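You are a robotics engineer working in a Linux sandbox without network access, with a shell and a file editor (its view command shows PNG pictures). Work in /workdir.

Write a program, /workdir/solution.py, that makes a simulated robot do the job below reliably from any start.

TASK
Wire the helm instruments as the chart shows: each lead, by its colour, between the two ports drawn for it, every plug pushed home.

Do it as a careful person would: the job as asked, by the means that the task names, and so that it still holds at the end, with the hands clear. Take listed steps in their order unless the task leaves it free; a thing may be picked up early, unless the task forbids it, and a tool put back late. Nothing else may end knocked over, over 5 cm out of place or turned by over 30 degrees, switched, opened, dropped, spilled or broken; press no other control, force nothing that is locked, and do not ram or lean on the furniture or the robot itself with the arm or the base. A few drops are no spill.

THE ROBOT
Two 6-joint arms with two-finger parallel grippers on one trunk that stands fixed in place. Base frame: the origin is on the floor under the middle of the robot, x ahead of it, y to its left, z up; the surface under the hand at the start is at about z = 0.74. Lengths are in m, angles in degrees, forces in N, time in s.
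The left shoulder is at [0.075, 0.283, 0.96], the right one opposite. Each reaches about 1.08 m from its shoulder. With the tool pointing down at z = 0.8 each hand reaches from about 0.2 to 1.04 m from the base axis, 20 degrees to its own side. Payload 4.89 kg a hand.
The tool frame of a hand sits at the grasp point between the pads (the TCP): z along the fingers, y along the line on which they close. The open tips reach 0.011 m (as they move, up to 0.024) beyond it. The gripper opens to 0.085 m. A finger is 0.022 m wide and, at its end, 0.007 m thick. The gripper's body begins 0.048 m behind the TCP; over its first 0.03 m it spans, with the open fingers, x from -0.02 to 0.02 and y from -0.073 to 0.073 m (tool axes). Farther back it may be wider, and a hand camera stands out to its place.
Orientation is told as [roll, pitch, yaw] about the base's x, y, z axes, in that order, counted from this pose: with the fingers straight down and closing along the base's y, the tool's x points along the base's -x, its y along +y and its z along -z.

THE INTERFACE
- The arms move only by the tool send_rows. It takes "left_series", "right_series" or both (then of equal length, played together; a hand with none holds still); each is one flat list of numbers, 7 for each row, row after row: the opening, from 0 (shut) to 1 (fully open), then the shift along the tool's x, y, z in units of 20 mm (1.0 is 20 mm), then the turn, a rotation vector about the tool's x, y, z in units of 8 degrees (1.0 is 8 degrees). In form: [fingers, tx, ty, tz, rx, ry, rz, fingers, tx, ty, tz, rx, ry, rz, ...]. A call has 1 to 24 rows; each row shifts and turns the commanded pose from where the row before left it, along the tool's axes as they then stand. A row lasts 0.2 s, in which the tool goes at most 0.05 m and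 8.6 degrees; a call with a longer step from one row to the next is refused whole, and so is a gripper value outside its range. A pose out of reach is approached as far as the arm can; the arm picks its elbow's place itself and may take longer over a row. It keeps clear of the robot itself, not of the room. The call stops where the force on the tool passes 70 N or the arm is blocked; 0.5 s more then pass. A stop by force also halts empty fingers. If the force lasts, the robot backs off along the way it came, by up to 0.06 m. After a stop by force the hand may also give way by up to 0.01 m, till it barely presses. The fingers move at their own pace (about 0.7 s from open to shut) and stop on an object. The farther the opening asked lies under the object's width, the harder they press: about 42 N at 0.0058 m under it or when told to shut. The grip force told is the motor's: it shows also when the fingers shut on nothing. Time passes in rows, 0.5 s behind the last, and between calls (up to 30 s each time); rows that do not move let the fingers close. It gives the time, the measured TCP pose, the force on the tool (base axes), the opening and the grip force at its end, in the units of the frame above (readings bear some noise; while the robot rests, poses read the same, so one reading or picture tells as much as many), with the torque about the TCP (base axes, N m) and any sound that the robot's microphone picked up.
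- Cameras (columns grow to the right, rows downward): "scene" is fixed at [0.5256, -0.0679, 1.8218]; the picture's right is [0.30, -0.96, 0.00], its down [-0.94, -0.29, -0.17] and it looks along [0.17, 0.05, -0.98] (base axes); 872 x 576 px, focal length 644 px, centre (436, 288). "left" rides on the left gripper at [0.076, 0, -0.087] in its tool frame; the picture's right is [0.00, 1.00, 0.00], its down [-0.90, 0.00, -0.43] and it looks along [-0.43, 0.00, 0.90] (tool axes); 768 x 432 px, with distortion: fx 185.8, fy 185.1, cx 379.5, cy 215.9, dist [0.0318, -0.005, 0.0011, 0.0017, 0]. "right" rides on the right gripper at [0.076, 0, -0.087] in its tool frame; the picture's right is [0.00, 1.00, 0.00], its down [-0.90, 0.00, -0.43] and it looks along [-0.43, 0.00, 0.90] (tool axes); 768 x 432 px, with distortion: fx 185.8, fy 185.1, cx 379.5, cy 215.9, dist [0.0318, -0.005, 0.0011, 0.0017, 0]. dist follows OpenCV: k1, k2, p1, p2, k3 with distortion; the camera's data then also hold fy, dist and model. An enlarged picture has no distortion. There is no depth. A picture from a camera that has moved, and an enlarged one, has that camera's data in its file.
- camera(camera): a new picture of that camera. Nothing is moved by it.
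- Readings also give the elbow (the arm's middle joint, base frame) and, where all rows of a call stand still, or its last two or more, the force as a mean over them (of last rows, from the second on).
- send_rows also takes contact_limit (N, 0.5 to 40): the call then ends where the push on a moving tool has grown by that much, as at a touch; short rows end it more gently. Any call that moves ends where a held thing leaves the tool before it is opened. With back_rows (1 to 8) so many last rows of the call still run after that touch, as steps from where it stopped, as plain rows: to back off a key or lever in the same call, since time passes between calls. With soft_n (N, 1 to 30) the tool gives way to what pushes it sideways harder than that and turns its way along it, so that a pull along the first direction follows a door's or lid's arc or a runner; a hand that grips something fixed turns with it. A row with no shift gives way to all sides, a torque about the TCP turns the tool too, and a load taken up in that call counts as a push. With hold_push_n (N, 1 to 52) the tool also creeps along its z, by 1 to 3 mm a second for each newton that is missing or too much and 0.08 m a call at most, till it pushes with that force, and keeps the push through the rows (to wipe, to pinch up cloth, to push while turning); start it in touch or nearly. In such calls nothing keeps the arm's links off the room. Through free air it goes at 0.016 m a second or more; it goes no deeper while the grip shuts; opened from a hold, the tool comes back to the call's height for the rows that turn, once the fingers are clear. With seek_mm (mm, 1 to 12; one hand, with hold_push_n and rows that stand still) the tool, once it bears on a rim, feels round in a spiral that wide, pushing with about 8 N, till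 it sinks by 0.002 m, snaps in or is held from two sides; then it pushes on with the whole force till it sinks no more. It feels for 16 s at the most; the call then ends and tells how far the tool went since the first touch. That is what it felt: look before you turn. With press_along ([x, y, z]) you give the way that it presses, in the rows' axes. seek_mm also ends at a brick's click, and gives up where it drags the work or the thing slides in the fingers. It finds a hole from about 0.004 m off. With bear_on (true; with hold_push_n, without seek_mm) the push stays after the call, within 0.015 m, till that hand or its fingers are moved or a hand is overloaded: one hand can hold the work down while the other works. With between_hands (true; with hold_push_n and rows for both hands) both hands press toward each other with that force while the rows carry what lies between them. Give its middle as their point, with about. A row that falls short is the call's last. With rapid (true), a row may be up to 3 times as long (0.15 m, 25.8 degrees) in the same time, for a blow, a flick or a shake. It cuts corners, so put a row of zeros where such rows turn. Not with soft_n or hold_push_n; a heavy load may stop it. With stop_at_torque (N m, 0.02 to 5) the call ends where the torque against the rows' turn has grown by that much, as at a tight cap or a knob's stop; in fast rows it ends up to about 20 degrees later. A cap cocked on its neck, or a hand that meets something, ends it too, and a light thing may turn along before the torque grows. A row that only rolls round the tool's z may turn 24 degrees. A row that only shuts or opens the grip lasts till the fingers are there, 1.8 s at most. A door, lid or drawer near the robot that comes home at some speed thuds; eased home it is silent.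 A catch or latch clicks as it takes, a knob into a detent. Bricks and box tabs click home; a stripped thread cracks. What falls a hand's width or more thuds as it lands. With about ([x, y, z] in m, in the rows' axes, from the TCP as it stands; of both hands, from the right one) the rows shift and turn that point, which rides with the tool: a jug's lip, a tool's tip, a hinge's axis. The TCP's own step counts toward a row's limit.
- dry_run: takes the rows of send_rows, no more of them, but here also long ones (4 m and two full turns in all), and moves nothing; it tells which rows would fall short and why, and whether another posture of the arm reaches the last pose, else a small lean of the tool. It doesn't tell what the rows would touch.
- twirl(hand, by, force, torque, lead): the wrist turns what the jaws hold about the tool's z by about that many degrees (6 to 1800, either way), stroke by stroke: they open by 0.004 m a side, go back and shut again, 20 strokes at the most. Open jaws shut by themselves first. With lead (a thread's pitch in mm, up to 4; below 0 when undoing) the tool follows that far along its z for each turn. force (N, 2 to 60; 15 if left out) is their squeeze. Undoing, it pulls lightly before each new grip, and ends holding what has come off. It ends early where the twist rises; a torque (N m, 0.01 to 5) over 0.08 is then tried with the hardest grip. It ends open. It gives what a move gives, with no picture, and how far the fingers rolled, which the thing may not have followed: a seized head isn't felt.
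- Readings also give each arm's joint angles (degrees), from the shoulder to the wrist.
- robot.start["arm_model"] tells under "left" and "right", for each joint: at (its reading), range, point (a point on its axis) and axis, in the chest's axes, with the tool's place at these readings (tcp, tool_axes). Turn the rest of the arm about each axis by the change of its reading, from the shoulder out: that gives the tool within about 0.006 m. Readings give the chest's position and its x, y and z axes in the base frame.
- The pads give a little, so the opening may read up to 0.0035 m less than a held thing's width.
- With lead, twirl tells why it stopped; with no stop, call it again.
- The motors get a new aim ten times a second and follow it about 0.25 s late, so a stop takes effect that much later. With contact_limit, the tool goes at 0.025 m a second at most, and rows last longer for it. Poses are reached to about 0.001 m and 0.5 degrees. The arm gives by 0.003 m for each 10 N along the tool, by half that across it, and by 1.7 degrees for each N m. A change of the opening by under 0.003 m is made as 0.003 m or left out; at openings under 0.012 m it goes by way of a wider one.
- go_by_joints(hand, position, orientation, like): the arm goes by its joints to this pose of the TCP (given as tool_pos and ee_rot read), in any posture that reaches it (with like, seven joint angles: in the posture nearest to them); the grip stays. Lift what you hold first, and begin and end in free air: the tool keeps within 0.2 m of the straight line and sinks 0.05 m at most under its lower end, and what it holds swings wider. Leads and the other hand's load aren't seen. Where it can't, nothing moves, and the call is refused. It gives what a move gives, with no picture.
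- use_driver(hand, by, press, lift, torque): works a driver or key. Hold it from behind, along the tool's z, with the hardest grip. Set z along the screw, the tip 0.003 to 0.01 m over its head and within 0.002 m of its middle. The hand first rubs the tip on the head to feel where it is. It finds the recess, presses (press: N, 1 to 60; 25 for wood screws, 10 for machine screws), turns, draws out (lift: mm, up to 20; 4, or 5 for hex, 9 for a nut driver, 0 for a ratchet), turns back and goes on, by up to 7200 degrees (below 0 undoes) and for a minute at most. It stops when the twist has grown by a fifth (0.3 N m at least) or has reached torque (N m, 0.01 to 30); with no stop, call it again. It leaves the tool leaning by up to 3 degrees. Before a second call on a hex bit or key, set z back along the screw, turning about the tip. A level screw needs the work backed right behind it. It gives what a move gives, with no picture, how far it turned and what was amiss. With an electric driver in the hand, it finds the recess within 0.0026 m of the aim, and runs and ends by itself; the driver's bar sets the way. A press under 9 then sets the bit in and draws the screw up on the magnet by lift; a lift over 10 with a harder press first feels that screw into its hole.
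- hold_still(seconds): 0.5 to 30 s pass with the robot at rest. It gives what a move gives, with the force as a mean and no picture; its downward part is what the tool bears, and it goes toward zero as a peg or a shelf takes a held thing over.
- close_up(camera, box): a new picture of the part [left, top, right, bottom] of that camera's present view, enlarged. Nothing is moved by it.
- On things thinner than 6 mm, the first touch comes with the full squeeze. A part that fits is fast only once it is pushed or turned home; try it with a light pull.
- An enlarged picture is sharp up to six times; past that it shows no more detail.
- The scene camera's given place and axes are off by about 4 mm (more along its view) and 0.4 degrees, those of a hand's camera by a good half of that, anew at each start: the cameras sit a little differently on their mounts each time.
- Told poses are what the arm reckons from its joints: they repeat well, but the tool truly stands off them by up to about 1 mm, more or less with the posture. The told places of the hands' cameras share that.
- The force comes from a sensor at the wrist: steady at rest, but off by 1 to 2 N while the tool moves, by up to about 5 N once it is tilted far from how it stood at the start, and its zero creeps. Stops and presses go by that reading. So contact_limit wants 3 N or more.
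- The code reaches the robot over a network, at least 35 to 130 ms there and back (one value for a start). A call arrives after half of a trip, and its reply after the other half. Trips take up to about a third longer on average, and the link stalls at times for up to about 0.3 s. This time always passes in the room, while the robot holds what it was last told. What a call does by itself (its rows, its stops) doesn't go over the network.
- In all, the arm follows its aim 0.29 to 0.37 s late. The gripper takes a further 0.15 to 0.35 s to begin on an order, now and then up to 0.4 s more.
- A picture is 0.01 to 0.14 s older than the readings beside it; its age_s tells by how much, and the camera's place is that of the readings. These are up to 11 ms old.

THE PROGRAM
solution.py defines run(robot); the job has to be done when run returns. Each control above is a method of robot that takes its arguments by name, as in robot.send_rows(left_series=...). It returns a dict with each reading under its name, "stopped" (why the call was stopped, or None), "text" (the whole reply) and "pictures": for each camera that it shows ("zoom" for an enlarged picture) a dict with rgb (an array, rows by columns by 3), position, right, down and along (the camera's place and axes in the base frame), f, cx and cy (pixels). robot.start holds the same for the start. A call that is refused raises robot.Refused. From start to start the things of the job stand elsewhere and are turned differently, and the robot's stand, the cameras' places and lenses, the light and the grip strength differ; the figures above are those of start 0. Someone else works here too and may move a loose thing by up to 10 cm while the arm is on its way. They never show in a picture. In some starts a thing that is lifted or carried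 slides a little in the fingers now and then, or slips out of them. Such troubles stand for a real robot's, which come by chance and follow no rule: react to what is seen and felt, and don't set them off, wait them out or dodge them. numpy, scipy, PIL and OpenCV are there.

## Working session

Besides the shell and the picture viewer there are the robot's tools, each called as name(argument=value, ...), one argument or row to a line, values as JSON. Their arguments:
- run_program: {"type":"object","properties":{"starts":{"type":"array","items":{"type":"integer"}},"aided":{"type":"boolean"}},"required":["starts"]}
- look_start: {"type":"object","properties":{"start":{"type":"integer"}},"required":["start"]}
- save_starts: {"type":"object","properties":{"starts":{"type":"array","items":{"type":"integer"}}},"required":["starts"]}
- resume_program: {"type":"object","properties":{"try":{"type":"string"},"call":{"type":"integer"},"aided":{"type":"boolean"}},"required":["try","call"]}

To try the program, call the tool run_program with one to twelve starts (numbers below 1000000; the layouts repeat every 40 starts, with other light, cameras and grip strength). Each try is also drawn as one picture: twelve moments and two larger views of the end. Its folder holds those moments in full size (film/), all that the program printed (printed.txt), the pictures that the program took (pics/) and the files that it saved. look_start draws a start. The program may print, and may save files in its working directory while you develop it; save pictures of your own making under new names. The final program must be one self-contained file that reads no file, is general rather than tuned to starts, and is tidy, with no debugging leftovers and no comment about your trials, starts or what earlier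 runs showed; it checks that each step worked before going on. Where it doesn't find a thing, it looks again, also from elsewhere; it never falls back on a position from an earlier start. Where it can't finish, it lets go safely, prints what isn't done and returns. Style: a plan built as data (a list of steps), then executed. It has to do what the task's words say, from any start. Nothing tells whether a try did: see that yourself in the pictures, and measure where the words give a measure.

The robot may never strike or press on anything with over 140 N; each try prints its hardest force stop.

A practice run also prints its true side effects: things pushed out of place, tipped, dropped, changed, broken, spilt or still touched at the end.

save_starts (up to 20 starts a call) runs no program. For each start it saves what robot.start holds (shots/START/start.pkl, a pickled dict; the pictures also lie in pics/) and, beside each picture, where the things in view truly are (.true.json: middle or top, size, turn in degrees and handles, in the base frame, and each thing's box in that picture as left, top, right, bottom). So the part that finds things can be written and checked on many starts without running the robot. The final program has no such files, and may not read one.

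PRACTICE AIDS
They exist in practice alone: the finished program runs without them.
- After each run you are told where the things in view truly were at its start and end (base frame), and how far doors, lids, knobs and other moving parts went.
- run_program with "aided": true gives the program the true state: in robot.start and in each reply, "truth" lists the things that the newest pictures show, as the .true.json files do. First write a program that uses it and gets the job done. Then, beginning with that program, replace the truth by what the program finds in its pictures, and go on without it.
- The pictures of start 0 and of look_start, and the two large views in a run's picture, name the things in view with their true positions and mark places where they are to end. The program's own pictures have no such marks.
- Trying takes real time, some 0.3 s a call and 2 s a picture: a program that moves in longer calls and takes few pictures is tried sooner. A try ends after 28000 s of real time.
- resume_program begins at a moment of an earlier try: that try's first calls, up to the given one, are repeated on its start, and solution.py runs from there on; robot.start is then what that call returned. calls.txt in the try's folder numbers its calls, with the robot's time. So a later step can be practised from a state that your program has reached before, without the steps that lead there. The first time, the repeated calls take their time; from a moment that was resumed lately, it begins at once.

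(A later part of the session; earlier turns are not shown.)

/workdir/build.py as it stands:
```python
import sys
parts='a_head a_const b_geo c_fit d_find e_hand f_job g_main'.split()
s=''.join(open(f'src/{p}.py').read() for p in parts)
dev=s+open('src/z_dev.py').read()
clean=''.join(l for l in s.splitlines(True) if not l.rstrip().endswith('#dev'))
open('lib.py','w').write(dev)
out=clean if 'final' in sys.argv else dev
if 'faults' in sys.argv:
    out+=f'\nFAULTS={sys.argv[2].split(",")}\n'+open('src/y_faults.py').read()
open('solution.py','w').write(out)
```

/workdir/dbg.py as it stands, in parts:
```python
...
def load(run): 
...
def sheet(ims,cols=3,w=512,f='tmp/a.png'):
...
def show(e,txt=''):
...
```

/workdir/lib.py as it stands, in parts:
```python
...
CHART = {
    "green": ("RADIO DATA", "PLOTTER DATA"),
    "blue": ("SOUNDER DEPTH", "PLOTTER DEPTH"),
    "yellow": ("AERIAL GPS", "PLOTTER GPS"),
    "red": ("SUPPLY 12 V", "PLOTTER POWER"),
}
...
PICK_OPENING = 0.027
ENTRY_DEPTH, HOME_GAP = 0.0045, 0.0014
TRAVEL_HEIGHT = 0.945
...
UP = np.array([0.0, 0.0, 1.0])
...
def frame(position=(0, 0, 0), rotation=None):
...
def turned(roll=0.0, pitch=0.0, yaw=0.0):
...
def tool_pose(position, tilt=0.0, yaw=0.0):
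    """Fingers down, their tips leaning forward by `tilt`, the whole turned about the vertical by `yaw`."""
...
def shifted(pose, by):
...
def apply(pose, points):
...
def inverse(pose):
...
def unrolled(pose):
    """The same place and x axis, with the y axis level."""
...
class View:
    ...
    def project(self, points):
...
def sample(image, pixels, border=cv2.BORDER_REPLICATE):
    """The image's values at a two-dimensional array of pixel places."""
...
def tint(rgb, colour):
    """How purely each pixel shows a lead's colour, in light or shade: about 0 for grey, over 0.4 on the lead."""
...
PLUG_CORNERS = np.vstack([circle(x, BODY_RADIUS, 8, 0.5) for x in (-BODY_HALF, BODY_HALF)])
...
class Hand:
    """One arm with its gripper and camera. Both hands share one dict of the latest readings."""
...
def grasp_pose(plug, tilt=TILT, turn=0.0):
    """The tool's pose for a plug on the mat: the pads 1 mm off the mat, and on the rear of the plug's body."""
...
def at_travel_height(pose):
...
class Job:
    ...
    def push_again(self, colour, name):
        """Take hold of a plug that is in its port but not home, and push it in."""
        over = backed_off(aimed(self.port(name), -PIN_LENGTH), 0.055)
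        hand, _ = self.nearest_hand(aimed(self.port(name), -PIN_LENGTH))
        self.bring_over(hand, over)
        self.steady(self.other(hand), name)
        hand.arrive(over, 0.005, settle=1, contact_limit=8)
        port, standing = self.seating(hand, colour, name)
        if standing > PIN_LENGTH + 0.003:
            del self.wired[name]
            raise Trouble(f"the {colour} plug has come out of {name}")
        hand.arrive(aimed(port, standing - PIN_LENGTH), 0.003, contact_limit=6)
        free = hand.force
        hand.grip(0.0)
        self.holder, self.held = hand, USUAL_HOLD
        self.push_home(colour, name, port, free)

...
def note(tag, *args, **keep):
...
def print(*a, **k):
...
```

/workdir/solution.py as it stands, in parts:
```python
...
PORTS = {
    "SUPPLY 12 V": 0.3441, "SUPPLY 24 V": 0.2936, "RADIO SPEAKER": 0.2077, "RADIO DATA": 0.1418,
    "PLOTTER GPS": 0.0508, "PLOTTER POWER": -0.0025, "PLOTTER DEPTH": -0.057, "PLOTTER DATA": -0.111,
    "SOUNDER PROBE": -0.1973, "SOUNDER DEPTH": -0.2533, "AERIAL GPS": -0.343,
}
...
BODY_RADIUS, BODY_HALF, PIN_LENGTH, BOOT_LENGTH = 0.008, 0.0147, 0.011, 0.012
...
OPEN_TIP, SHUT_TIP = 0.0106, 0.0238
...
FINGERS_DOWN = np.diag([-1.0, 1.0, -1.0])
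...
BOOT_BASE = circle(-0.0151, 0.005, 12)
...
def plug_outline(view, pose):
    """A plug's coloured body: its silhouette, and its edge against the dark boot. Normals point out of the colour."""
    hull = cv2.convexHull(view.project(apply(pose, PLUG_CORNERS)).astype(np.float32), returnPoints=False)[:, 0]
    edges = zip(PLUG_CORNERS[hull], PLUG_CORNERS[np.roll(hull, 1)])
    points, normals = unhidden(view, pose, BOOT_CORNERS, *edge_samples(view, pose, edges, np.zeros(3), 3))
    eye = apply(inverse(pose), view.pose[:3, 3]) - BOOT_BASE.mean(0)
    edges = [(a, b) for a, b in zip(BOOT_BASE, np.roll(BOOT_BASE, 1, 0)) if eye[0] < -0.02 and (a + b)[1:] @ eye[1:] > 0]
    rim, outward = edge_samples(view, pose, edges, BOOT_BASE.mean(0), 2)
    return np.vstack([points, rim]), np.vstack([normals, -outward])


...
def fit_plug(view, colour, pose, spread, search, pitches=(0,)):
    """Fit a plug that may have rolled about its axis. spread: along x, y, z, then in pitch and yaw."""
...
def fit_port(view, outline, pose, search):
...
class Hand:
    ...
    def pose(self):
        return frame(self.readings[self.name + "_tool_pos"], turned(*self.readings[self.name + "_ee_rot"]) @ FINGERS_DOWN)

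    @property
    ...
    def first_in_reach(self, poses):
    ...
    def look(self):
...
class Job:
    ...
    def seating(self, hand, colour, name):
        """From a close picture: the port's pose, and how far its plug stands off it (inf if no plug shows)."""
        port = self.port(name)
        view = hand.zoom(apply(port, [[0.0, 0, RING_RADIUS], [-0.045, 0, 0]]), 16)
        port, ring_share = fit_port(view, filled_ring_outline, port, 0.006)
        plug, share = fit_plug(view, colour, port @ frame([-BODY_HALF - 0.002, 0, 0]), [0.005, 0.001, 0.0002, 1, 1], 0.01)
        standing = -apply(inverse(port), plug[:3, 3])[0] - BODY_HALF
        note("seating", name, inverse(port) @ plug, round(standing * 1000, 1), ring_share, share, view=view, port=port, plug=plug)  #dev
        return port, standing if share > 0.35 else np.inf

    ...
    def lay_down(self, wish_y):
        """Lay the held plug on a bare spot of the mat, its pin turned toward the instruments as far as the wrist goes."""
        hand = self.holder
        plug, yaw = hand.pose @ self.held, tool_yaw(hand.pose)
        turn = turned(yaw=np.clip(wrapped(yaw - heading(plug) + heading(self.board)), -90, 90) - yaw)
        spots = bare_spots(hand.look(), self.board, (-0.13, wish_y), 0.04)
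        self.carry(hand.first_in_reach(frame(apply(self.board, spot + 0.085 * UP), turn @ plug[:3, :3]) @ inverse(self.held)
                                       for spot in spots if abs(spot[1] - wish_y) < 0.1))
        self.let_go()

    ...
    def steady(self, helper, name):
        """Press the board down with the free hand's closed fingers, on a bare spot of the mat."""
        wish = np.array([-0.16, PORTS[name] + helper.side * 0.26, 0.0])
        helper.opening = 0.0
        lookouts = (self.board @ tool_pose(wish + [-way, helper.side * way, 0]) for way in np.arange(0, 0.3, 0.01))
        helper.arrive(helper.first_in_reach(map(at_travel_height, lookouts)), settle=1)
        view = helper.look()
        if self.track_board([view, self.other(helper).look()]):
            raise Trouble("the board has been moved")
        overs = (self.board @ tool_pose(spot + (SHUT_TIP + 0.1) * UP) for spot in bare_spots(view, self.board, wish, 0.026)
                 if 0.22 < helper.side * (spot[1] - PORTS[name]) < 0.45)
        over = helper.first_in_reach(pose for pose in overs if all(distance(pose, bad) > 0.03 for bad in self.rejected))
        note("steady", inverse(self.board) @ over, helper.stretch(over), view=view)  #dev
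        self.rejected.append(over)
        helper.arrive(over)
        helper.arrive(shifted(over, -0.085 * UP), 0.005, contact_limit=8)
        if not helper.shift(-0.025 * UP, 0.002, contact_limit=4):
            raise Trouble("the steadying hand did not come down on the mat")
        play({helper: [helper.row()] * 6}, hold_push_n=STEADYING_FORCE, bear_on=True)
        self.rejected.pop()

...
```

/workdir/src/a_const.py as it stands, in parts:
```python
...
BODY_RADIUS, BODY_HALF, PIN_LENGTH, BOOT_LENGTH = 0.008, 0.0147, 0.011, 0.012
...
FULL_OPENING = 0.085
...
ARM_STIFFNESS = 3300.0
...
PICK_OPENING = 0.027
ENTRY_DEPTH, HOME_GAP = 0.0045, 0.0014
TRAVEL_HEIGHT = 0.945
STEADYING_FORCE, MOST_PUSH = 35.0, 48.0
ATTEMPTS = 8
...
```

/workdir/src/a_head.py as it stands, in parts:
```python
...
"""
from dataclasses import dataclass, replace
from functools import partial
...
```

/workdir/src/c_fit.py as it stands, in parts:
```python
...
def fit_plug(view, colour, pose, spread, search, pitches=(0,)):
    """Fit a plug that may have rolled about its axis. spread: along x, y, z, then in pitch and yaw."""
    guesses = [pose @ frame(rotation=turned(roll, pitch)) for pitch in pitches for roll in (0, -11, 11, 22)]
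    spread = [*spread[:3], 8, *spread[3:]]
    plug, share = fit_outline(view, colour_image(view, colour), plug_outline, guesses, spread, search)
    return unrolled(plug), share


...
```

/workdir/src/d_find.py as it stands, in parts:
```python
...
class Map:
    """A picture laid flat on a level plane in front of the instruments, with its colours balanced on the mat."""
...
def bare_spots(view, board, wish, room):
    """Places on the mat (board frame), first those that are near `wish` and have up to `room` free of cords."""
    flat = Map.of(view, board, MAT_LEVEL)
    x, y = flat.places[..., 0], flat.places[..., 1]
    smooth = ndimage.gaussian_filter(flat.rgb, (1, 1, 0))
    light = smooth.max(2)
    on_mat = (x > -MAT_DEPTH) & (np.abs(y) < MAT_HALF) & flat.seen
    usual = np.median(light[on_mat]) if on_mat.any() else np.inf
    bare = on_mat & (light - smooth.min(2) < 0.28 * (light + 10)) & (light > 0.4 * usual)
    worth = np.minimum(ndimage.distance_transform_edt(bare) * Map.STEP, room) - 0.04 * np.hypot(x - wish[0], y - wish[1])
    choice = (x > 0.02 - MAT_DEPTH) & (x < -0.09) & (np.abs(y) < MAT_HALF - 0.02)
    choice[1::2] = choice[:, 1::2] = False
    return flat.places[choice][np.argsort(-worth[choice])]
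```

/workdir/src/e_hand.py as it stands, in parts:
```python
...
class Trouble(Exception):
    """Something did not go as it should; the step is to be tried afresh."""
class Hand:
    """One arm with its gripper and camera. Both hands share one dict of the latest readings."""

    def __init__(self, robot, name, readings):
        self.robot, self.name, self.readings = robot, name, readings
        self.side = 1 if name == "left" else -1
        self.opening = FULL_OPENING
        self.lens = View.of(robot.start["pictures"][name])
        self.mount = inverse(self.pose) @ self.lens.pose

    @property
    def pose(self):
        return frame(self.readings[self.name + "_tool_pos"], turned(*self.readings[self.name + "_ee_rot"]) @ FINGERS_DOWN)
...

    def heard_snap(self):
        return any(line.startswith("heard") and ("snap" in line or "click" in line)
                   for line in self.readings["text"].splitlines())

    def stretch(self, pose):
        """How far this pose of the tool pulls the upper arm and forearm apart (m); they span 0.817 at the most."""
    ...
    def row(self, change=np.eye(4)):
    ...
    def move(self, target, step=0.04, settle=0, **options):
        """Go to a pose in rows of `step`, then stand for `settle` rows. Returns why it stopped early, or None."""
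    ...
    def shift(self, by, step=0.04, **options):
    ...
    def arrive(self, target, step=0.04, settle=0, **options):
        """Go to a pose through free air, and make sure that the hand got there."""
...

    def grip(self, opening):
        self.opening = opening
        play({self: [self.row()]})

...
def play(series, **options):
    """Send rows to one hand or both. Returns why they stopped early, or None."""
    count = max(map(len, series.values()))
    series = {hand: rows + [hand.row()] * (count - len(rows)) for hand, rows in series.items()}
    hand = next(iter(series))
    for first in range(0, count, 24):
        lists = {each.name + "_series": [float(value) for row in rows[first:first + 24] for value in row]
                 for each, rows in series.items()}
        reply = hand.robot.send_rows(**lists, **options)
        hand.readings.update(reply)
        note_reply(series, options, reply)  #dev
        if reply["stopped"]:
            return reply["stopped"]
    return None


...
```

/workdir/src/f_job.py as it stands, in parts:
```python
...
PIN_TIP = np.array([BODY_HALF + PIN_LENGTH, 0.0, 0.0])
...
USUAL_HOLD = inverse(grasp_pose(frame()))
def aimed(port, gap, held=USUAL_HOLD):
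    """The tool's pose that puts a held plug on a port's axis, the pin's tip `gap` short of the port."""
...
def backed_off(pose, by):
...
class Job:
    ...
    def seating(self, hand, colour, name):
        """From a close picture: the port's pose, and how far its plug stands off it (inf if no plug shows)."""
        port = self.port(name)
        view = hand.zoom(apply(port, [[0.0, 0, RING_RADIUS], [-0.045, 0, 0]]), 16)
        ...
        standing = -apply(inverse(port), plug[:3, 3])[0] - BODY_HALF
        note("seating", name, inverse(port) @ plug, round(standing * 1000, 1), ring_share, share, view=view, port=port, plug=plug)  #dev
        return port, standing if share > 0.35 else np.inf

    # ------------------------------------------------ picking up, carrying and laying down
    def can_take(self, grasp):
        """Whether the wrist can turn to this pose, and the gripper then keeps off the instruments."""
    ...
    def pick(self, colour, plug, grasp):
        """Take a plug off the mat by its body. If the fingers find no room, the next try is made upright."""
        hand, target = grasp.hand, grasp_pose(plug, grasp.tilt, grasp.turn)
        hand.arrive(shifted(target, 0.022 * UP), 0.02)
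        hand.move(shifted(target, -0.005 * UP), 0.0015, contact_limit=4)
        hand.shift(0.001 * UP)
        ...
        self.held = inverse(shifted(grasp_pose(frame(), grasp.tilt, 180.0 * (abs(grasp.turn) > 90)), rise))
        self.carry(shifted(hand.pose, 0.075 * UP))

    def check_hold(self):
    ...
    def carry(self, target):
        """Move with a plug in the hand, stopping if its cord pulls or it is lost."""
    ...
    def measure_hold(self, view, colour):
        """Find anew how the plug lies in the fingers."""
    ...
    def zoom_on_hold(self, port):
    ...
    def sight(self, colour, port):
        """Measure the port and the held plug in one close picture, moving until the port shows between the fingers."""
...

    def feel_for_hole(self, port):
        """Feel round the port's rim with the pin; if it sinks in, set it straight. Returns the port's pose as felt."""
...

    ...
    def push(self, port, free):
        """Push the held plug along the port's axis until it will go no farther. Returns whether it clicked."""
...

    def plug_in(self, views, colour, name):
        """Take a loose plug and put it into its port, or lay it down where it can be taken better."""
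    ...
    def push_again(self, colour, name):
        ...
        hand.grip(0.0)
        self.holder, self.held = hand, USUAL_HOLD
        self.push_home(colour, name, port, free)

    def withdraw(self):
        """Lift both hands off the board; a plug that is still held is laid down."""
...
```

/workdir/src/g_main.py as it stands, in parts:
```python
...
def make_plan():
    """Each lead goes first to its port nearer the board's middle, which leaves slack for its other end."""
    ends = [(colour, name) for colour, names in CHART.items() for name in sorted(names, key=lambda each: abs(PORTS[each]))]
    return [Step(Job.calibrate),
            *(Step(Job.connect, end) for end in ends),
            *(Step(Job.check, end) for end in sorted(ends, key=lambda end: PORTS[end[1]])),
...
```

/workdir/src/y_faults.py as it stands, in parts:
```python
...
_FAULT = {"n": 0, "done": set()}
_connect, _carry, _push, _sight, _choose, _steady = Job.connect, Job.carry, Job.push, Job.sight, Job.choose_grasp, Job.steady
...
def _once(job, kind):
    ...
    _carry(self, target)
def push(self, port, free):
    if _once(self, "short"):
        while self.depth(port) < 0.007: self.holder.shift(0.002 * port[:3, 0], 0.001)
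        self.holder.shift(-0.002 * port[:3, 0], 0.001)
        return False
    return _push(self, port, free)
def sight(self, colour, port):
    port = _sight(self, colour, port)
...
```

```bash
cd /workdir && python3 build.py && cat > tmp/reach.py <<'E'
import sys; sys.path.insert(0,'.')
from dbg import *
import json,glob
class H: 
    def __init__(s,side): s.side=side
    stretch=Hand.stretch
hs=[H(1),H(-1)]
out=[]
for s in range(40):
    d=json.load(open(f'shots/{s}/pics/000_scene.true.json'))
    t=d if isinstance(d,list) else d.get('things',d)
    b=[x for x in t if 'board' in x['name']][0]
    mx=0;mx2=0
    for col in CHART:
        ps=[x for x in t if x['name']==f'{col} instrument plug']
        if len(ps)<2: continue
        for p,q in (ps,ps[::-1]):
            dv=np.subtract(p['centre'],q['centre']); yaw=np.degrees(np.arctan2(dv[1],dv[0]))
            g=grasp_pose(frame(p['centre'],turned(yaw=yaw)))
            h=min(hs,key=lambda h:h.stretch(g))
            mx=max(mx,h.stretch(at_travel_height(g))); mx2=max(mx2,h.stretch(g))
    out.append((round(mx,3),round(mx2,3),s))
print(sorted(out)[::-1][:10])
print(hs[1].stretch(tool_pose([0.8346,-0.2918,0.9371],20,-81.8)))
E
python3 tmp/reach.py
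```

```text
Traceback (most recent call last):
  File "/workdir/tmp/reach.py", line 12, in <module>
    b=[x for x in t if 'board' in x['name']][0]
      ~~~~~~~~~~~~~~~~~~~~~~~~~~~~~~~~~~~~~~^^^
IndexError: list index out of range
```

```bash
cd /workdir && sed -i "/'board' in/d" tmp/reach.py && python3 tmp/reach.py
```

```text
[(0.748, 0.717, 24), (0.729, 0.697, 28), (0.729, 0.697, 1), (0.716, 0.682, 37), (0.709, 0.677, 10), (0.709, 0.677, 2), (0.709, 0.676, 33), (0.708, 0.675, 5), (0.705, 0.673, 15), (0.703, 0.671, 31)]
0.7094201137513401
```

```bash
cd /workdir && sed -n 1,24p runs/012_start29/trace.txt | cut -c1-260; sed -n 1,20p runs/012_start29/calls.txt | cut -c1-200
```

```text
STEP calibrate 0
    t2.6 l n9  [0.3599, 0.2001, 0.9453] [0.0, 0.0, 0.0] F[0.5, -0.4, 0.3] g0.0853 0.1  
    t2.6 r n9  [0.3599, -0.1999, 0.9451] [0.0, -0.1, -0.1] F[0.5, -0.1, -0.2] g0.0853 0.1  
calibrate left [-2.3, 0.7, 2.4, 0.1, -0.0, 0.0] 0.902
calibrate right [-0.3, 1.4, 5.2, 0.0, 0.0, -0.1] 0.874
STEP connect green PLOTTER DATA 0
    t5.9 l n7  [0.5605, 0.2005, 0.9447] [0.0, -20.1, 0.0] F[-0.5, 0.2, 0.6] g0.0853 0.2  
    t5.9 r n7  [0.5603, -0.2002, 0.9446] [-0.1, -19.5, 0.0] F[0.4, -0.5, -1.5] g0.0853 0.1  
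board [843.5, -100.6, 796.9, 0.0, 0.0, 0.9] [0.915, 0.951, 0.975, 0.125, 0.962, 0.961, 0.961, 0.965, 0.972, 0.954, 0.925]
plugs green [(0.62, [748.0, 233.0], 85), (0.54, [757.0, -341.0], -83), (0.67, [748.0, 236.0], 91), (0.59, [757.0, -338.0], -83)]
PRINT FAULT board PLOTTER DATA
PRINT [0.056 0.038 0.   ]
    t9.7 l n7  [0.3792, 0.3592, 1.0504] [-0.3, -0.1, 0.0] F[0.0, 0.7, -0.2] g0.0853 0.1  
    t13.1 r n13  [0.8115, -0.2903, 0.9453] [0.0, -20.0, -83.2] F[0.6, -0.1, -0.2] g0.0267 0.0  
    t18.7 r n26 {'contact_limit': 8} [0.8131, -0.2913, 0.8293] [0.1, -20.0, -83.2] F[1.4, -0.1, -0.1] g0.0267 0.0  
    t19.9 r n26 {'contact_limit': 8} [0.813, -0.2912, 0.8241] [0.1, -20.0, -83.2] F[1.7, 0.3, 0.7] g0.0267 0.1  
hover 0 [4.3, 19.9, 13.4, -0.2, 18.2, 1.4] [833.2, -302.5, 773.3, 13.0, 15.0, -81.0] 0.445
    t23.6 r n2  [0.8261, -0.2928, 0.8231] [1.7, -19.8, -81.6] F[-25.7, -3.3, 18.2] g0.0239 0.1  
PRINT Trouble: the right hand did not get where it was sent (None).
    t25.1 r n4  [0.8346, -0.2918, 0.9371] [0.2, -20.0, -81.8] F[1.3, 0.4, -0.4] g0.0267 0.1  
STEP connect green PLOTTER DATA 1
    t28.5 l n13  [0.7153, 0.2558, 0.9455] [0.1, -20.2, 0.8] F[0.1, -0.8, 0.1] g0.0853 0.1  
    t28.5 r n13  [0.7199, -0.1058, 0.9447] [-0.1, -20.3, 1.2] F[0.4, -1.2, -1.3] g0.0853 0.1  
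board [849.9, -103.3, 797.7, 0.0, 0.0, 1.6] [0.918, 0.938, 0.974, 0.973, 0.957, 0.972, 0.972, 0.972, 0.988, 0.971, 0.955]
1 2.6 s send_rows
2 2.7 s close_up
3 3.2 s close_up
4 5.9 s send_rows
5 6.2 s camera
6 6.3 s camera
7 9.7 s send_rows
8 13.1 s send_rows
9 18.7 s send_rows
10 19.9 s send_rows
11 20.1 s close_up
12 23.6 s send_rows
13 25.1 s send_rows
14 28.5 s send_rows
15 28.7 s camera
16 28.8 s camera
17 32.9 s send_rows
18 36.3 s send_rows
19 41.9 s send_rows
20 42.9 s send_rows
```

```bash
cd /workdir && grep -H "^hover" runs/00[89]*/trace.txt runs/01[12]*/trace.txt | awk '{print $2, $NF, $1}' | sort -k1,1n -k2,2n | awk '$1==0 || $2<0.62' | sed 's/runs.//; s/.trace.txt:hover//' | tr '\n' ';'; echo; grep -h "^hover" runs/00[89]*/trace.txt runs/01[12]*/trace.txt | wc -l; grep -h "Trouble" runs/01[12]*/trace.txt | sed 's/\(red\|green\|blue\|yellow\)/X/; s/ in [A-Z0-9 ]*//' | cut -c1-100 | sort | uniq -c | sort -rn
```

```text
0 0.069 012_start9;0 0.169 012_start21;0 0.222 012_start29;0 0.229 011_start7;0 0.236 011_start7;0 0.261 012_start37;0 0.29 012_start29;0 0.317 012_start37;0 0.332 012_start35;0 0.381 012_start17;0 0.382 012_start17;0 0.385 012_start35;0 0.445 012_start29;0 0.851 012_start35;0 0.899 012_start37;0 0.927 012_start9;0 0.953 012_start35;0 0.958 011_start7;0 0.959 012_start21;0 0.96 011_start7;1 0.402 012_start35;1 0.431 011_start7;1 0.559 011_start2;1 0.562 011_start24;2 0.15 012_start37;
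286
     45 PRINT Trouble: the plug slipped out of the fingers.
     14 PRINT Trouble: the X plug is not where it seemed to be.
     12 PRINT Trouble: the X plug is not home.
      8 PRINT Trouble: the plug lies where no hand can take it.
      4 PRINT Trouble: the X plug had to be laid down for a better hold.
      4 PRINT Trouble: no loose X plug is to be seen where a hand can take it.
      3 PRINT Trouble: the board has been moved.
      3 PRINT Trouble: no way was found to take the X plug.
      3 PRINT Trouble: no loose X plug is to be seen.
      2 PRINT Trouble: the plug has slidthe fingers.
      1 PRINT Trouble: the right hand did not get where it was sent (None).
      1 PRINT Trouble: the X plug sticksthe mouth of PLOTTER DEPTH.
      1 PRINT Trouble: the X plug has come out of PLOTTER POWER.
```

```bash
cd /workdir && cat > tmp/hv.py <<'E'
import sys; sys.path.insert(0,'.')
from dbg import *
import glob
ims=[]
for d in sorted(glob.glob('runs/01[12]*')+glob.glob('runs/00[89]*')):
    for e in load(d[5:]):
        if e['tag']=='hover' and (e['args'][0]==0 and e['args'][3]>0.25 or 0.25<e['args'][3]<0.55):
            ims.append(show(e,f"n{e['args'][0]} {e['args'][3]:.2f}"))
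print(len(ims)); sheet(ims[:15],3,480)
E
python3 tmp/hv.py
```

```text
17
```

View /workdir/tmp/a.png

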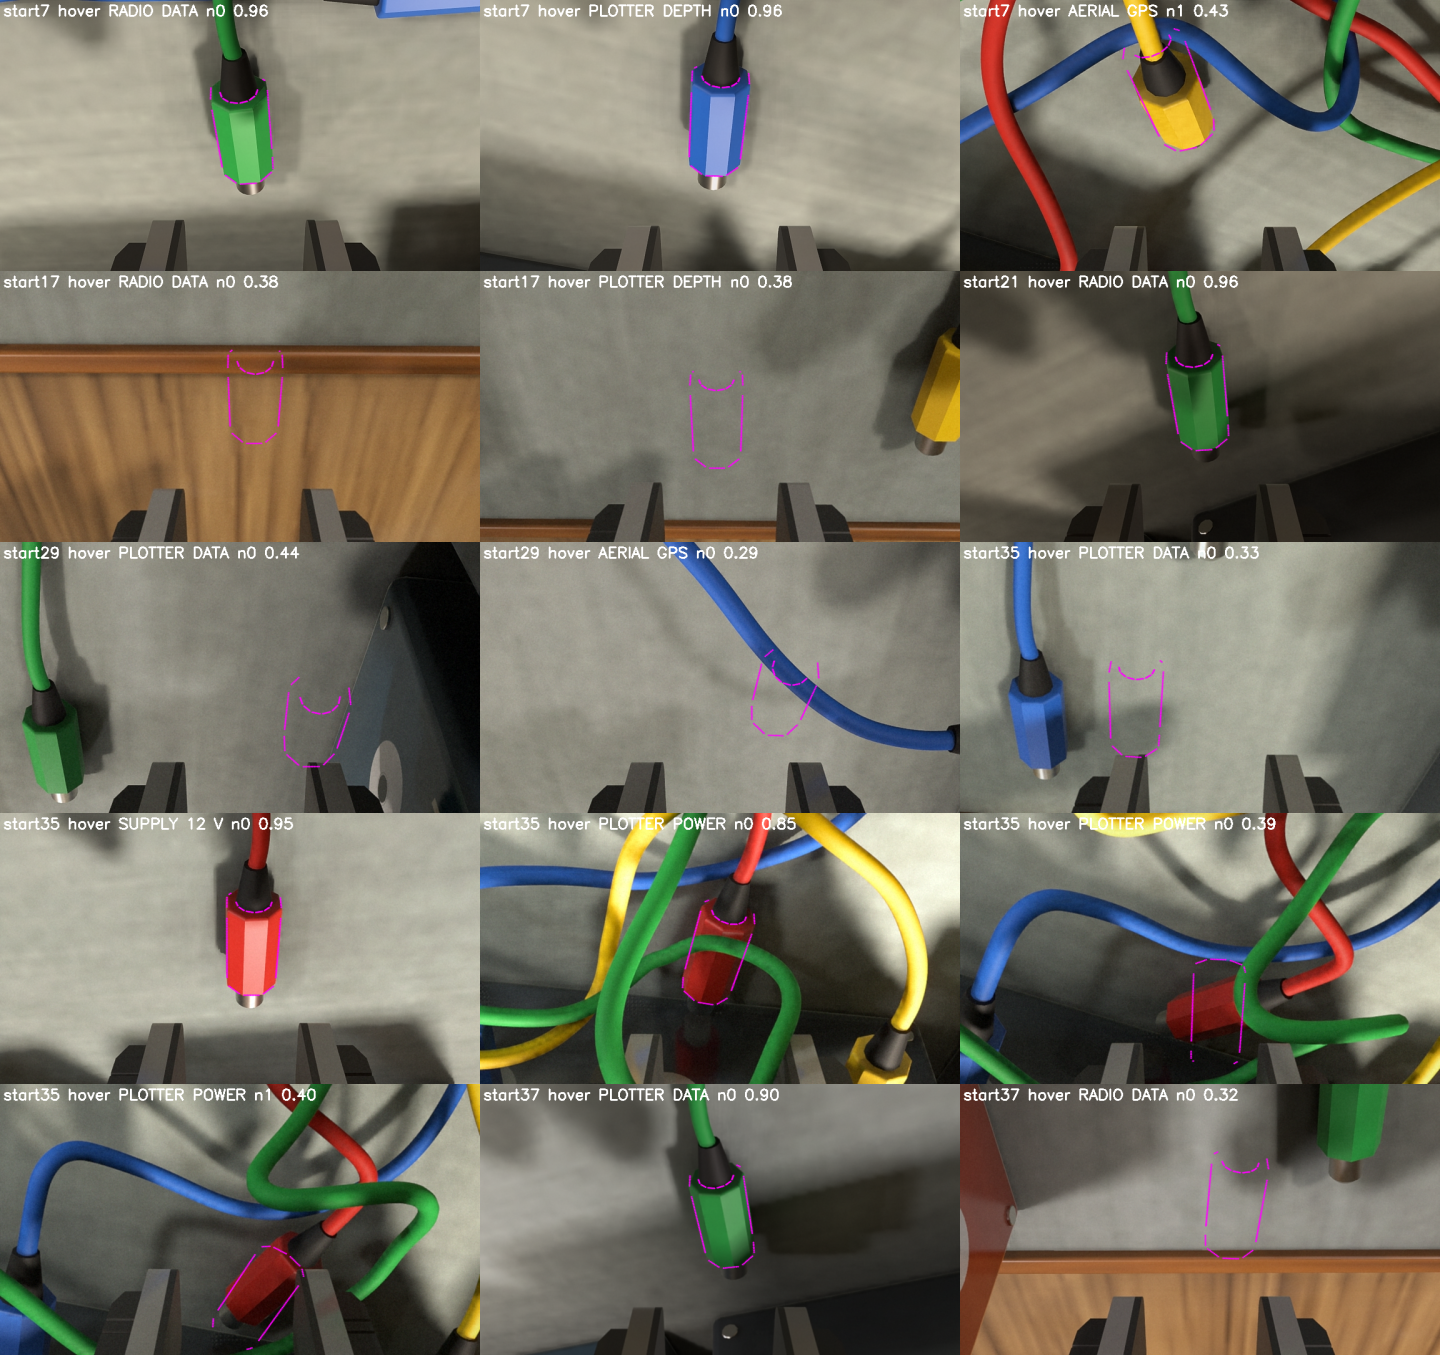

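```bash
cd /workdir && cat > tmp/col.py <<'E'
import sys; sys.path.insert(0,'.')
from dbg import *
import glob,collections
R=collections.defaultdict(list)
for d in sorted(glob.glob('runs/01[12]*')+glob.glob('runs/00[89]*')):
    for e in load(d[5:]):
        if e['tag'] in('hover','hold','seating'):
            v=e['view']; px=v.project(apply(e['plug'],PLUG_CORNERS*0.6))
            t=np.median(tint(sample(v.rgb,px[None]),e['colour']))
            sh=e['args'][{'hover':3,'hold':1,'seating':4}[e['tag']]]
            R[e['tag']].append((round(float(t),2),round(sh,2),d[5:],e['name'],e['colour']))
for k,v in R.items():
    v.sort(); print(k,len(v)); print(*v[:(20 if k=='hover' else 8)],sep='\n')
E
python3 tmp/col.py
```

```text
hover 286
(-0.23, 0.38, '012_start17', 'RADIO DATA', 'green')
(-0.17, 0.17, '012_start21', 'PLOTTER DEPTH', 'blue')
(-0.09, 0.38, '012_start17', 'PLOTTER DEPTH', 'blue')
(-0.06, 0.26, '012_start37', 'PLOTTER DEPTH', 'blue')
(-0.02, 0.07, '012_start9', 'SOUNDER DEPTH', 'blue')
(-0.02, 0.32, '012_start37', 'RADIO DATA', 'green')
(-0.01, 0.44, '012_start29', 'PLOTTER DATA', 'green')
(0.02, 0.33, '012_start35', 'PLOTTER DATA', 'green')
(0.07, 0.29, '012_start29', 'AERIAL GPS', 'yellow')
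(0.11, 0.23, '011_start7', 'AERIAL GPS', 'yellow')
(0.11, 0.24, '011_start7', 'AERIAL GPS', 'yellow')
(0.24, 0.22, '012_start29', 'SUPPLY 12 V', 'red')
(0.26, 0.39, '012_start35', 'PLOTTER POWER', 'red')
(0.28, 0.96, '011_start7', 'PLOTTER DEPTH', 'blue')
(0.3, 1.0, '008_start0', 'PLOTTER DEPTH', 'blue')
(0.33, 0.95, '011_start5', 'SOUNDER DEPTH', 'blue')
(0.35, 0.56, '011_start24', 'PLOTTER POWER', 'red')
(0.35, 0.97, '009_start10', 'PLOTTER DEPTH', 'blue')
(0.36, 0.94, '011_start7', 'SOUNDER DEPTH', 'blue')
(0.36, 1.0, '008_start0', 'SOUNDER DEPTH', 'blue')
seating 387
(-0.3, 0.07, '012_start35', 'PLOTTER POWER', 'red')
(0.04, 0.31, '012_start35', 'PLOTTER POWER', 'red')
(0.3, 0.93, '009_start11', 'PLOTTER DEPTH', 'blue')
(0.33, 0.57, '008_start0', 'PLOTTER DEPTH', 'blue')
(0.33, 0.97, '011_start7', 'PLOTTER DEPTH', 'blue')
(0.34, 0.57, '008_start0', 'SOUNDER DEPTH', 'blue')
(0.34, 0.97, '009_start10', 'SOUNDER DEPTH', 'blue')
(0.36, 0.95, '009_start16', 'PLOTTER DEPTH', 'blue')
hold 191
(0.22, 0.61, '012_start37', 'SOUNDER DEPTH', 'blue')
(0.23, 0.75, '009_start10', 'SOUNDER DEPTH', 'blue')
(0.23, 0.78, '009_start8', 'SOUNDER DEPTH', 'blue')
(0.23, 0.8, '012_start21', 'SOUNDER DEPTH', 'blue')
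(0.24, 0.63, '011_start24', 'SOUNDER DEPTH', 'blue')
(0.24, 0.7, '012_start29', 'SOUNDER DEPTH', 'blue')
(0.24, 0.73, '011_start7', 'PLOTTER DEPTH', 'blue')
(0.24, 0.76, '011_start7', 'RADIO DATA', 'green')
```

```bash
cd /workdir && sed -i 's/t=np.median(tint(sample(v.rgb,px\[None\]),e\[.colour.\]))/t=np.percentile(tint(sample(v.rgb,px[None]),e["colour"]),75)/' tmp/col.py && python3 tmp/col.py | awk 'NR<17||NR>21' 
```

```text
hover 286
(-0.22, 0.38, '012_start17', 'RADIO DATA', 'green')
(-0.17, 0.17, '012_start21', 'PLOTTER DEPTH', 'blue')
(-0.08, 0.38, '012_start17', 'PLOTTER DEPTH', 'blue')
(-0.06, 0.26, '012_start37', 'PLOTTER DEPTH', 'blue')
(-0.01, 0.07, '012_start9', 'SOUNDER DEPTH', 'blue')
(-0.01, 0.32, '012_start37', 'RADIO DATA', 'green')
(0.0, 0.44, '012_start29', 'PLOTTER DATA', 'green')
(0.02, 0.33, '012_start35', 'PLOTTER DATA', 'green')
(0.08, 0.29, '012_start29', 'AERIAL GPS', 'yellow')
(0.12, 0.23, '011_start7', 'AERIAL GPS', 'yellow')
(0.14, 0.24, '011_start7', 'AERIAL GPS', 'yellow')
(0.25, 0.22, '012_start29', 'SUPPLY 12 V', 'red')
(0.36, 0.97, '009_start10', 'PLOTTER DEPTH', 'blue')
(0.37, 0.98, '009_start11', 'SOUNDER DEPTH', 'blue')
(0.37, 0.98, '009_start8', 'SOUNDER DEPTH', 'blue')
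seating 387
(0.16, 0.31, '012_start35', 'PLOTTER POWER', 'red')
(0.2, 0.07, '012_start35', 'PLOTTER POWER', 'red')
(0.35, 0.93, '009_start11', 'PLOTTER DEPTH', 'blue')
(0.37, 0.96, '009_start10', 'PLOTTER DEPTH', 'blue')
(0.37, 0.97, '011_start7', 'PLOTTER DEPTH', 'blue')
(0.37, 0.98, '009_start8', 'PLOTTER DEPTH', 'blue')
(0.38, 0.57, '008_start0', 'PLOTTER DEPTH', 'blue')
(0.38, 0.57, '008_start0', 'SOUNDER DEPTH', 'blue')
hold 191
(0.3, 0.61, '012_start37', 'SOUNDER DEPTH', 'blue')
(0.3, 0.74, '009_start11', 'PLOTTER DEPTH', 'blue')
(0.3, 0.74, '011_start7', 'PLOTTER DEPTH', 'blue')
(0.31, 0.73, '009_start11', 'SOUNDER DEPTH', 'blue')
(0.31, 0.78, '009_start8', 'SOUNDER DEPTH', 'blue')
(0.32, 0.73, '009_start5', 'SOUNDER DEPTH', 'blue')
(0.32, 0.75, '009_start10', 'SOUNDER DEPTH', 'blue')
(0.32, 0.78, '009_start10', 'PLOTTER DEPTH', 'blue')
```

```bash
cd /workdir && cp -r src tmp/src_v012 && cat > tmp/edit1.py <<'E'
def sub(f,a,b):
    s=open(f).read(); assert s.count(a)==1,(f,a,s.count(a)); open(f,'w').write(s.replace(a,b))
c,e,j,k='src/c_fit.py','src/e_hand.py','src/f_job.py','src/a_const.py'
sub(c,'''    """Fit a plug that may have rolled about its axis. spread: along x, y, z, then in pitch and yaw."""
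''','''    """Fit a plug that may have rolled about its axis. spread: along x, y, z, then in pitch and yaw.

    Returns its pose and the share of its outline that was found; that is 0 if the colour within is wrong."""
''')
sub(c,'''    return unrolled(plug), share
''','''    within = tint(sample(view.rgb, view.project(apply(plug, 0.6 * PLUG_CORNERS))[None]), colour)
    return unrolled(plug), share if np.percentile(within, 75) > 0.15 else 0.0
''')
sub(e,'''    def heard_snap(self):
        return any(line.startswith("heard") and ("snap" in line or "click" in line)
                   for line in self.readings["text"].splitlines())

''','')
sub(e,'''        self.opening = FULL_OPENING
        self.lens''','''        self.opening = FULL_OPENING
        self.snapped = False
        self.lens''')
sub(e,'''    def grip(self, opening):
        self.opening = opening
''','''    def grip(self, opening):
        self.opening, self.snapped = opening, False
''')
sub(e,'''        hand.readings.update(reply)
''','''        hand.readings.update(reply)
        hand.snapped |= bool(re.search(r"^heard.*(snap|click)", reply["text"], re.MULTILINE))
''')
sub(e,'''    """One arm with its gripper and camera. Both hands share one dict of the latest readings."""
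''','''    """One arm with its gripper and camera. Both hands share one dict of the latest readings.

    snapped tells whether a plug was heard to latch, while this hand moved, since its fingers last did."""
''')
sub('src/a_head.py','from dataclasses','import re\nfrom dataclasses')
sub(j,'''        hand.arrive(shifted(target, 0.022 * UP), 0.02)
''','''        hand.arrive(shifted(target, 0.022 * UP), 0.005, contact_limit=8)
''')
sub(j,'''        self.carry(shifted(hand.pose, 0.075 * UP))
''','''        drawn_back = shifted(hand.pose, 0.008 * UP - 0.02 * plug[:3, 0])
        if self.can_take(drawn_back):
            self.carry(drawn_back)
        self.carry(shifted(hand.pose, 0.07 * UP))
''')
sub(j,'''        """Take a plug off the mat by its body. If the fingers find no room, the next try is made upright."""
''','''        """Take a plug off the mat by its body, drawing it back first so that its pin lifts no other cord.

        If the fingers find no room beside it, the next try is made in the other hold."""
''')
s=open(j).read()
a=s.index('    def feel_for_hole'); b=s.index('    def plug_in')
s=s[:a]+'''    def push(self, port, free, deep, hard):
        """Push the held plug along the port's axis until it has latched, is that deep, or takes that hard a push."""
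        hand, axis, force = self.holder, port[:3, 0], 0.0
        for _ in range(18):
            before, snapped = self.depth(port), hand.snapped
            if before > deep or force > hard:
                break
            hand.shift(0.002 * axis, 0.001)
            force = (free - hand.force) @ axis
            note("push", round(self.depth(port) * 1000, 1), (hand.force - free).round(1), snapped)  #dev
            if snapped and force > 15 and self.depth(port) - before < 0.0006:
                break
        if force > 15:
            hand.shift(-0.7 * axis * (force - 5) / ARM_STIFFNESS, 0.004)

    def feel_for_hole(self, port):
        """Feel round the port's rim with the pin; if it sinks in, set it straight. Returns the port's pose as felt."""
        hand = self.holder
        along = (port[:3, 0] @ hand.pose[:3, :3]).tolist()
        play({hand: [hand.row()] * 3}, hold_push_n=12, seek_mm=4, press_along=along)
        self.check_hold()
        depth = self.depth(port)
        note("felt", round(depth * 1000, 1), inverse(port) @ hand.pose @ self.held, hand.force)  #dev
        if depth > ENTRY_DEPTH:
            port = frame(apply(hand.pose @ self.held, PIN_TIP - [depth, 0, 0]), port[:3, :3])
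            hand.move(aimed(port, -depth, self.held), 0.001, settle=1)
        return port

    def enter(self, colour, name):
        """Bring the pin into the port's mouth. Returns the port's pose and the force read in free air."""
        hand, port = self.holder, self.port(name)
        for _ in range(3):
            port = self.sight(colour, port)
            self.carry(aimed(port, 0.004, self.held))
            free = hand.force
            note("aimed", inverse(port) @ hand.pose @ self.held, free)  #dev
            hand.shift(0.014 * port[:3, 0], 0.001, contact_limit=11)
            self.check_hold()
            note("entered", round(self.depth(port) * 1000, 1), inverse(port) @ hand.pose @ self.held, hand.force - free)  #dev
            self.push(port, free, ENTRY_DEPTH, ENTRY_PUSH)
            if self.depth(port) < ENTRY_DEPTH:
                port = self.feel_for_hole(port)
            if self.depth(port) > ENTRY_DEPTH:
                return port, free
            hand.shift(-0.012 * port[:3, 0], 0.004)
        raise Trouble(f"the {colour} plug does not go into {name}")

    def pull_out(self, colour, name, port):
        """Draw back a held plug that will not go in, so that it is laid down and taken afresh."""
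        self.wired.pop(name, None)
        self.holder.shift(-0.03 * port[:3, 0], 0.004)
        raise Trouble(f"the {colour} plug sticks in the mouth of {name}")

    def push_home(self, colour, name, port, free):
        """Push the plug in, let go of it, and look whether it is home."""
        hand, again = self.holder, name in self.wired
        self.push(port, free, PIN_LENGTH + 0.007, MOST_PUSH)
        if not hand.snapped and not again:
            self.measure_hold(self.zoom_on_hold(port), colour)
            if self.depth(port) < ENTRY_DEPTH:
                self.pull_out(colour, name, port)
        self.wired[name], self.holder = colour, None
        hand.grip(PICK_OPENING)
        hand.move(backed_off(hand.pose, 0.055), 0.015, settle=1)
        if self.seating(hand, colour, name)[1] > (HOME_GAP if again else HOME_GAP / 2):
            raise Trouble(f"the {colour} plug is not home in {name}")
        self.home.add(name)

'''+s[b:]
open(j,'w').write(s)
sub(j,'''        self.holder, self.held = hand, USUAL_HOLD
''','''        self.holder, self.held = hand, USUAL_HOLD
        if standing > PIN_LENGTH - ENTRY_DEPTH:
            self.pull_out(colour, name, port)
''')
sub(j,'''        return port, standing if share > 0.35 else np.inf
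''','''        return port, standing if share > 0.35 and standing > -0.004 else np.inf
''')
sub(k,'STEADYING_FORCE, MOST_PUSH = 35.0, 48.0','STEADYING_FORCE, ENTRY_PUSH, MOST_PUSH = 35.0, 18.0, 48.0')
E
python3 tmp/edit1.py && python3 build.py && python3 -c "import lib"
```

```text
(no output)
```

```bash
cd /workdir && cat > tmp/edit2.py <<'E'
exec(open('tmp/edit1.py').read().split("sub(c,")[0])
sub(j,'if standing > PIN_LENGTH - ENTRY_DEPTH:','if standing > BLOCKED_GAP:')
sub(k,'ENTRY_DEPTH, HOME_GAP = 0.0045, 0.0014','ENTRY_DEPTH, HOME_GAP, BLOCKED_GAP = 0.0045, 0.0014, 0.0035')
sub(j,'''"""Take hold of a plug that is in its port but not home, and push it in."""''','''"""Take hold of a plug that is in its port but not home. Push it in, or out it comes if it stands far off."""''')
sub('src/y_faults.py','''def push(self, port, free):
    if _once(self, "short"):
        while self.depth(port) < 0.007: self.holder.shift(0.002 * port[:3, 0], 0.001)
        self.holder.shift(-0.002 * port[:3, 0], 0.001)
        return False
    return _push(self, port, free)
''','''def push(self, port, free, deep, hard):
    if deep > 0.01 and _once(self, "short"):
        d = _FAULT["rng"].uniform(0.006, 0.0095)
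        while self.depth(port) < d: self.holder.shift(0.001 * port[:3, 0], 0.001)
        self.holder.shift(-0.002 * port[:3, 0], 0.001)
        return False
    return _push(self, port, free, deep, hard)
''')
E
python3 tmp/edit2.py && python3 build.py && awk 'length>120{print FILENAME": "FNR": "length}' src/[a-g]*.py | head -30; grep -n "#dev" src/[a-g]*.py | cut -d: -f1,2 | tr '\n' ' '
```

```text
src/c_fit.py: 94: 121
src/d_find.py: 144: 121
src/e_hand.py: 22: 122
src/f_job.py: 103: 132
src/f_job.py: 116: 122
src/f_job.py: 118: 136
src/f_job.py: 207: 122
src/f_job.py: 212: 124
src/f_job.py: 234: 123
src/f_job.py: 251: 137
src/f_job.py: 321: 126
src/g_main.py: 11: 123
src/e_hand.py:97 src/e_hand.py:114 src/f_job.py:80 src/f_job.py:103 src/f_job.py:118 src/f_job.py:145 src/f_job.py:177 src/f_job.py:237 src/f_job.py:251 src/f_job.py:266 src/f_job.py:292 src/f_job.py:305 src/f_job.py:318 src/f_job.py:321 src/g_main.py:30 
```

```bash
cd /workdir && cat > tmp/edit3.py <<'E'
exec(open('tmp/edit1.py').read().split("sub(c,")[0])
d,g='src/d_find.py','src/g_main.py'
sub(c,'''    edges = [(a, b) for a, b in zip(BOOT_BASE, np.roll(BOOT_BASE, 1, 0)) if eye[0] < -0.02 and (a + b)[1:] @ eye[1:] > 0]
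''','''    edges = [(a, b) for a, b in zip(BOOT_BASE, np.roll(BOOT_BASE, 1, 0))
             if eye[0] < -0.02 and (a + b)[1:] @ eye[1:] > 0]
''')
sub(d,'''    worth = np.minimum(ndimage.distance_transform_edt(bare) * Map.STEP, room) - 0.04 * np.hypot(x - wish[0], y - wish[1])
''','''    clearance = ndimage.distance_transform_edt(bare) * Map.STEP
    worth = np.minimum(clearance, room) - 0.04 * np.hypot(x - wish[0], y - wish[1])
''')
sub(e,'''        return frame(self.readings[self.name + "_tool_pos"], turned(*self.readings[self.name + "_ee_rot"]) @ FINGERS_DOWN)
''','''        position, angles = self.readings[self.name + "_tool_pos"], self.readings[self.name + "_ee_rot"]
        return frame(position, turned(*angles) @ FINGERS_DOWN)
''')
sub(j,'''        port, ring_share = fit_port(view, filled_ring_outline, port, 0.006)
        plug, share = fit_plug(view, colour, port @ frame([-BODY_HALF - 0.002, 0, 0]), [0.005, 0.001, 0.0002, 1, 1], 0.01)
''','''        port, _ = fit_port(view, filled_ring_outline, port, 0.006)
        guess = port @ frame([-BODY_HALF - 0.002, 0, 0])
        plug, share = fit_plug(view, colour, guess, [0.005, 0.001, 0.0002, 1, 1], 0.01)
''')
sub(j,'round(standing * 1000, 1), ring_share, share','round(standing * 1000, 1), _, share')
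sub(j,'''        """Lay the held plug on a bare spot of the mat, its pin turned toward the instruments as far as the wrist goes."""
''','''        """Lay the held plug on a bare spot of the mat, its pin turned to the instruments as far as the wrist goes."""
''')
sub(j,'''        spots = bare_spots(hand.look(), self.board, (-0.13, wish_y), 0.04)
        self.carry(hand.first_in_reach(frame(apply(self.board, spot + 0.085 * UP), turn @ plug[:3, :3]) @ inverse(self.held)
                                       for spot in spots if abs(spot[1] - wish_y) < 0.1))
''','''        spots = bare_spots(hand.look(), self.board, (-0.13, wish_y), 0.04)
        places = apply(self.board, spots[np.abs(spots[:, 1] - wish_y) < 0.1] + 0.085 * UP)
        self.carry(hand.first_in_reach(frame(place, turn @ plug[:3, :3]) @ inverse(self.held) for place in places))
''')
sub(j,'''        overs = (self.board @ tool_pose(spot + (SHUT_TIP + 0.1) * UP) for spot in bare_spots(view, self.board, wish, 0.026)
                 if 0.22 < helper.side * (spot[1] - PORTS[name]) < 0.45)
''','''        spots = bare_spots(view, self.board, wish, 0.026)
        overs = (self.board @ tool_pose(spot + (SHUT_TIP + 0.1) * UP) for spot in spots
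                 if 0.22 < helper.side * (spot[1] - PORTS[name]) < 0.45)
''')
sub(g,'''    ends = [(colour, name) for colour, names in CHART.items() for name in sorted(names, key=lambda each: abs(PORTS[each]))]
''','''    ends = [(colour, name) for colour, names in CHART.items()
            for name in sorted(names, key=lambda each: abs(PORTS[each]))]
''')
sub(j,'''"""Take hold of a plug that is in its port but not home. Push it in, or out it comes if it stands far off."""''','''"""Take hold of a plug that is in its port but not home, and push it in; or take it out, if it is blocked."""''')
E
python3 tmp/edit3.py && python3 build.py final && awk 'length>120{print FILENAME": "FNR": "length}' solution.py; python3 -m pyflakes solution.py 2>&1 | head; wc solution.py; python3 build.py
```

```text
python3.13: No module named pyflakes
 1072  6178 51331 solution.py
```

```bash
cd /workdir && python3 build.py faults "drop,miss,board,late drop,plug,short,crowded" && python3 -c "import ast;ast.parse(open('solution.py').read())"
```

```text
(no output)
```

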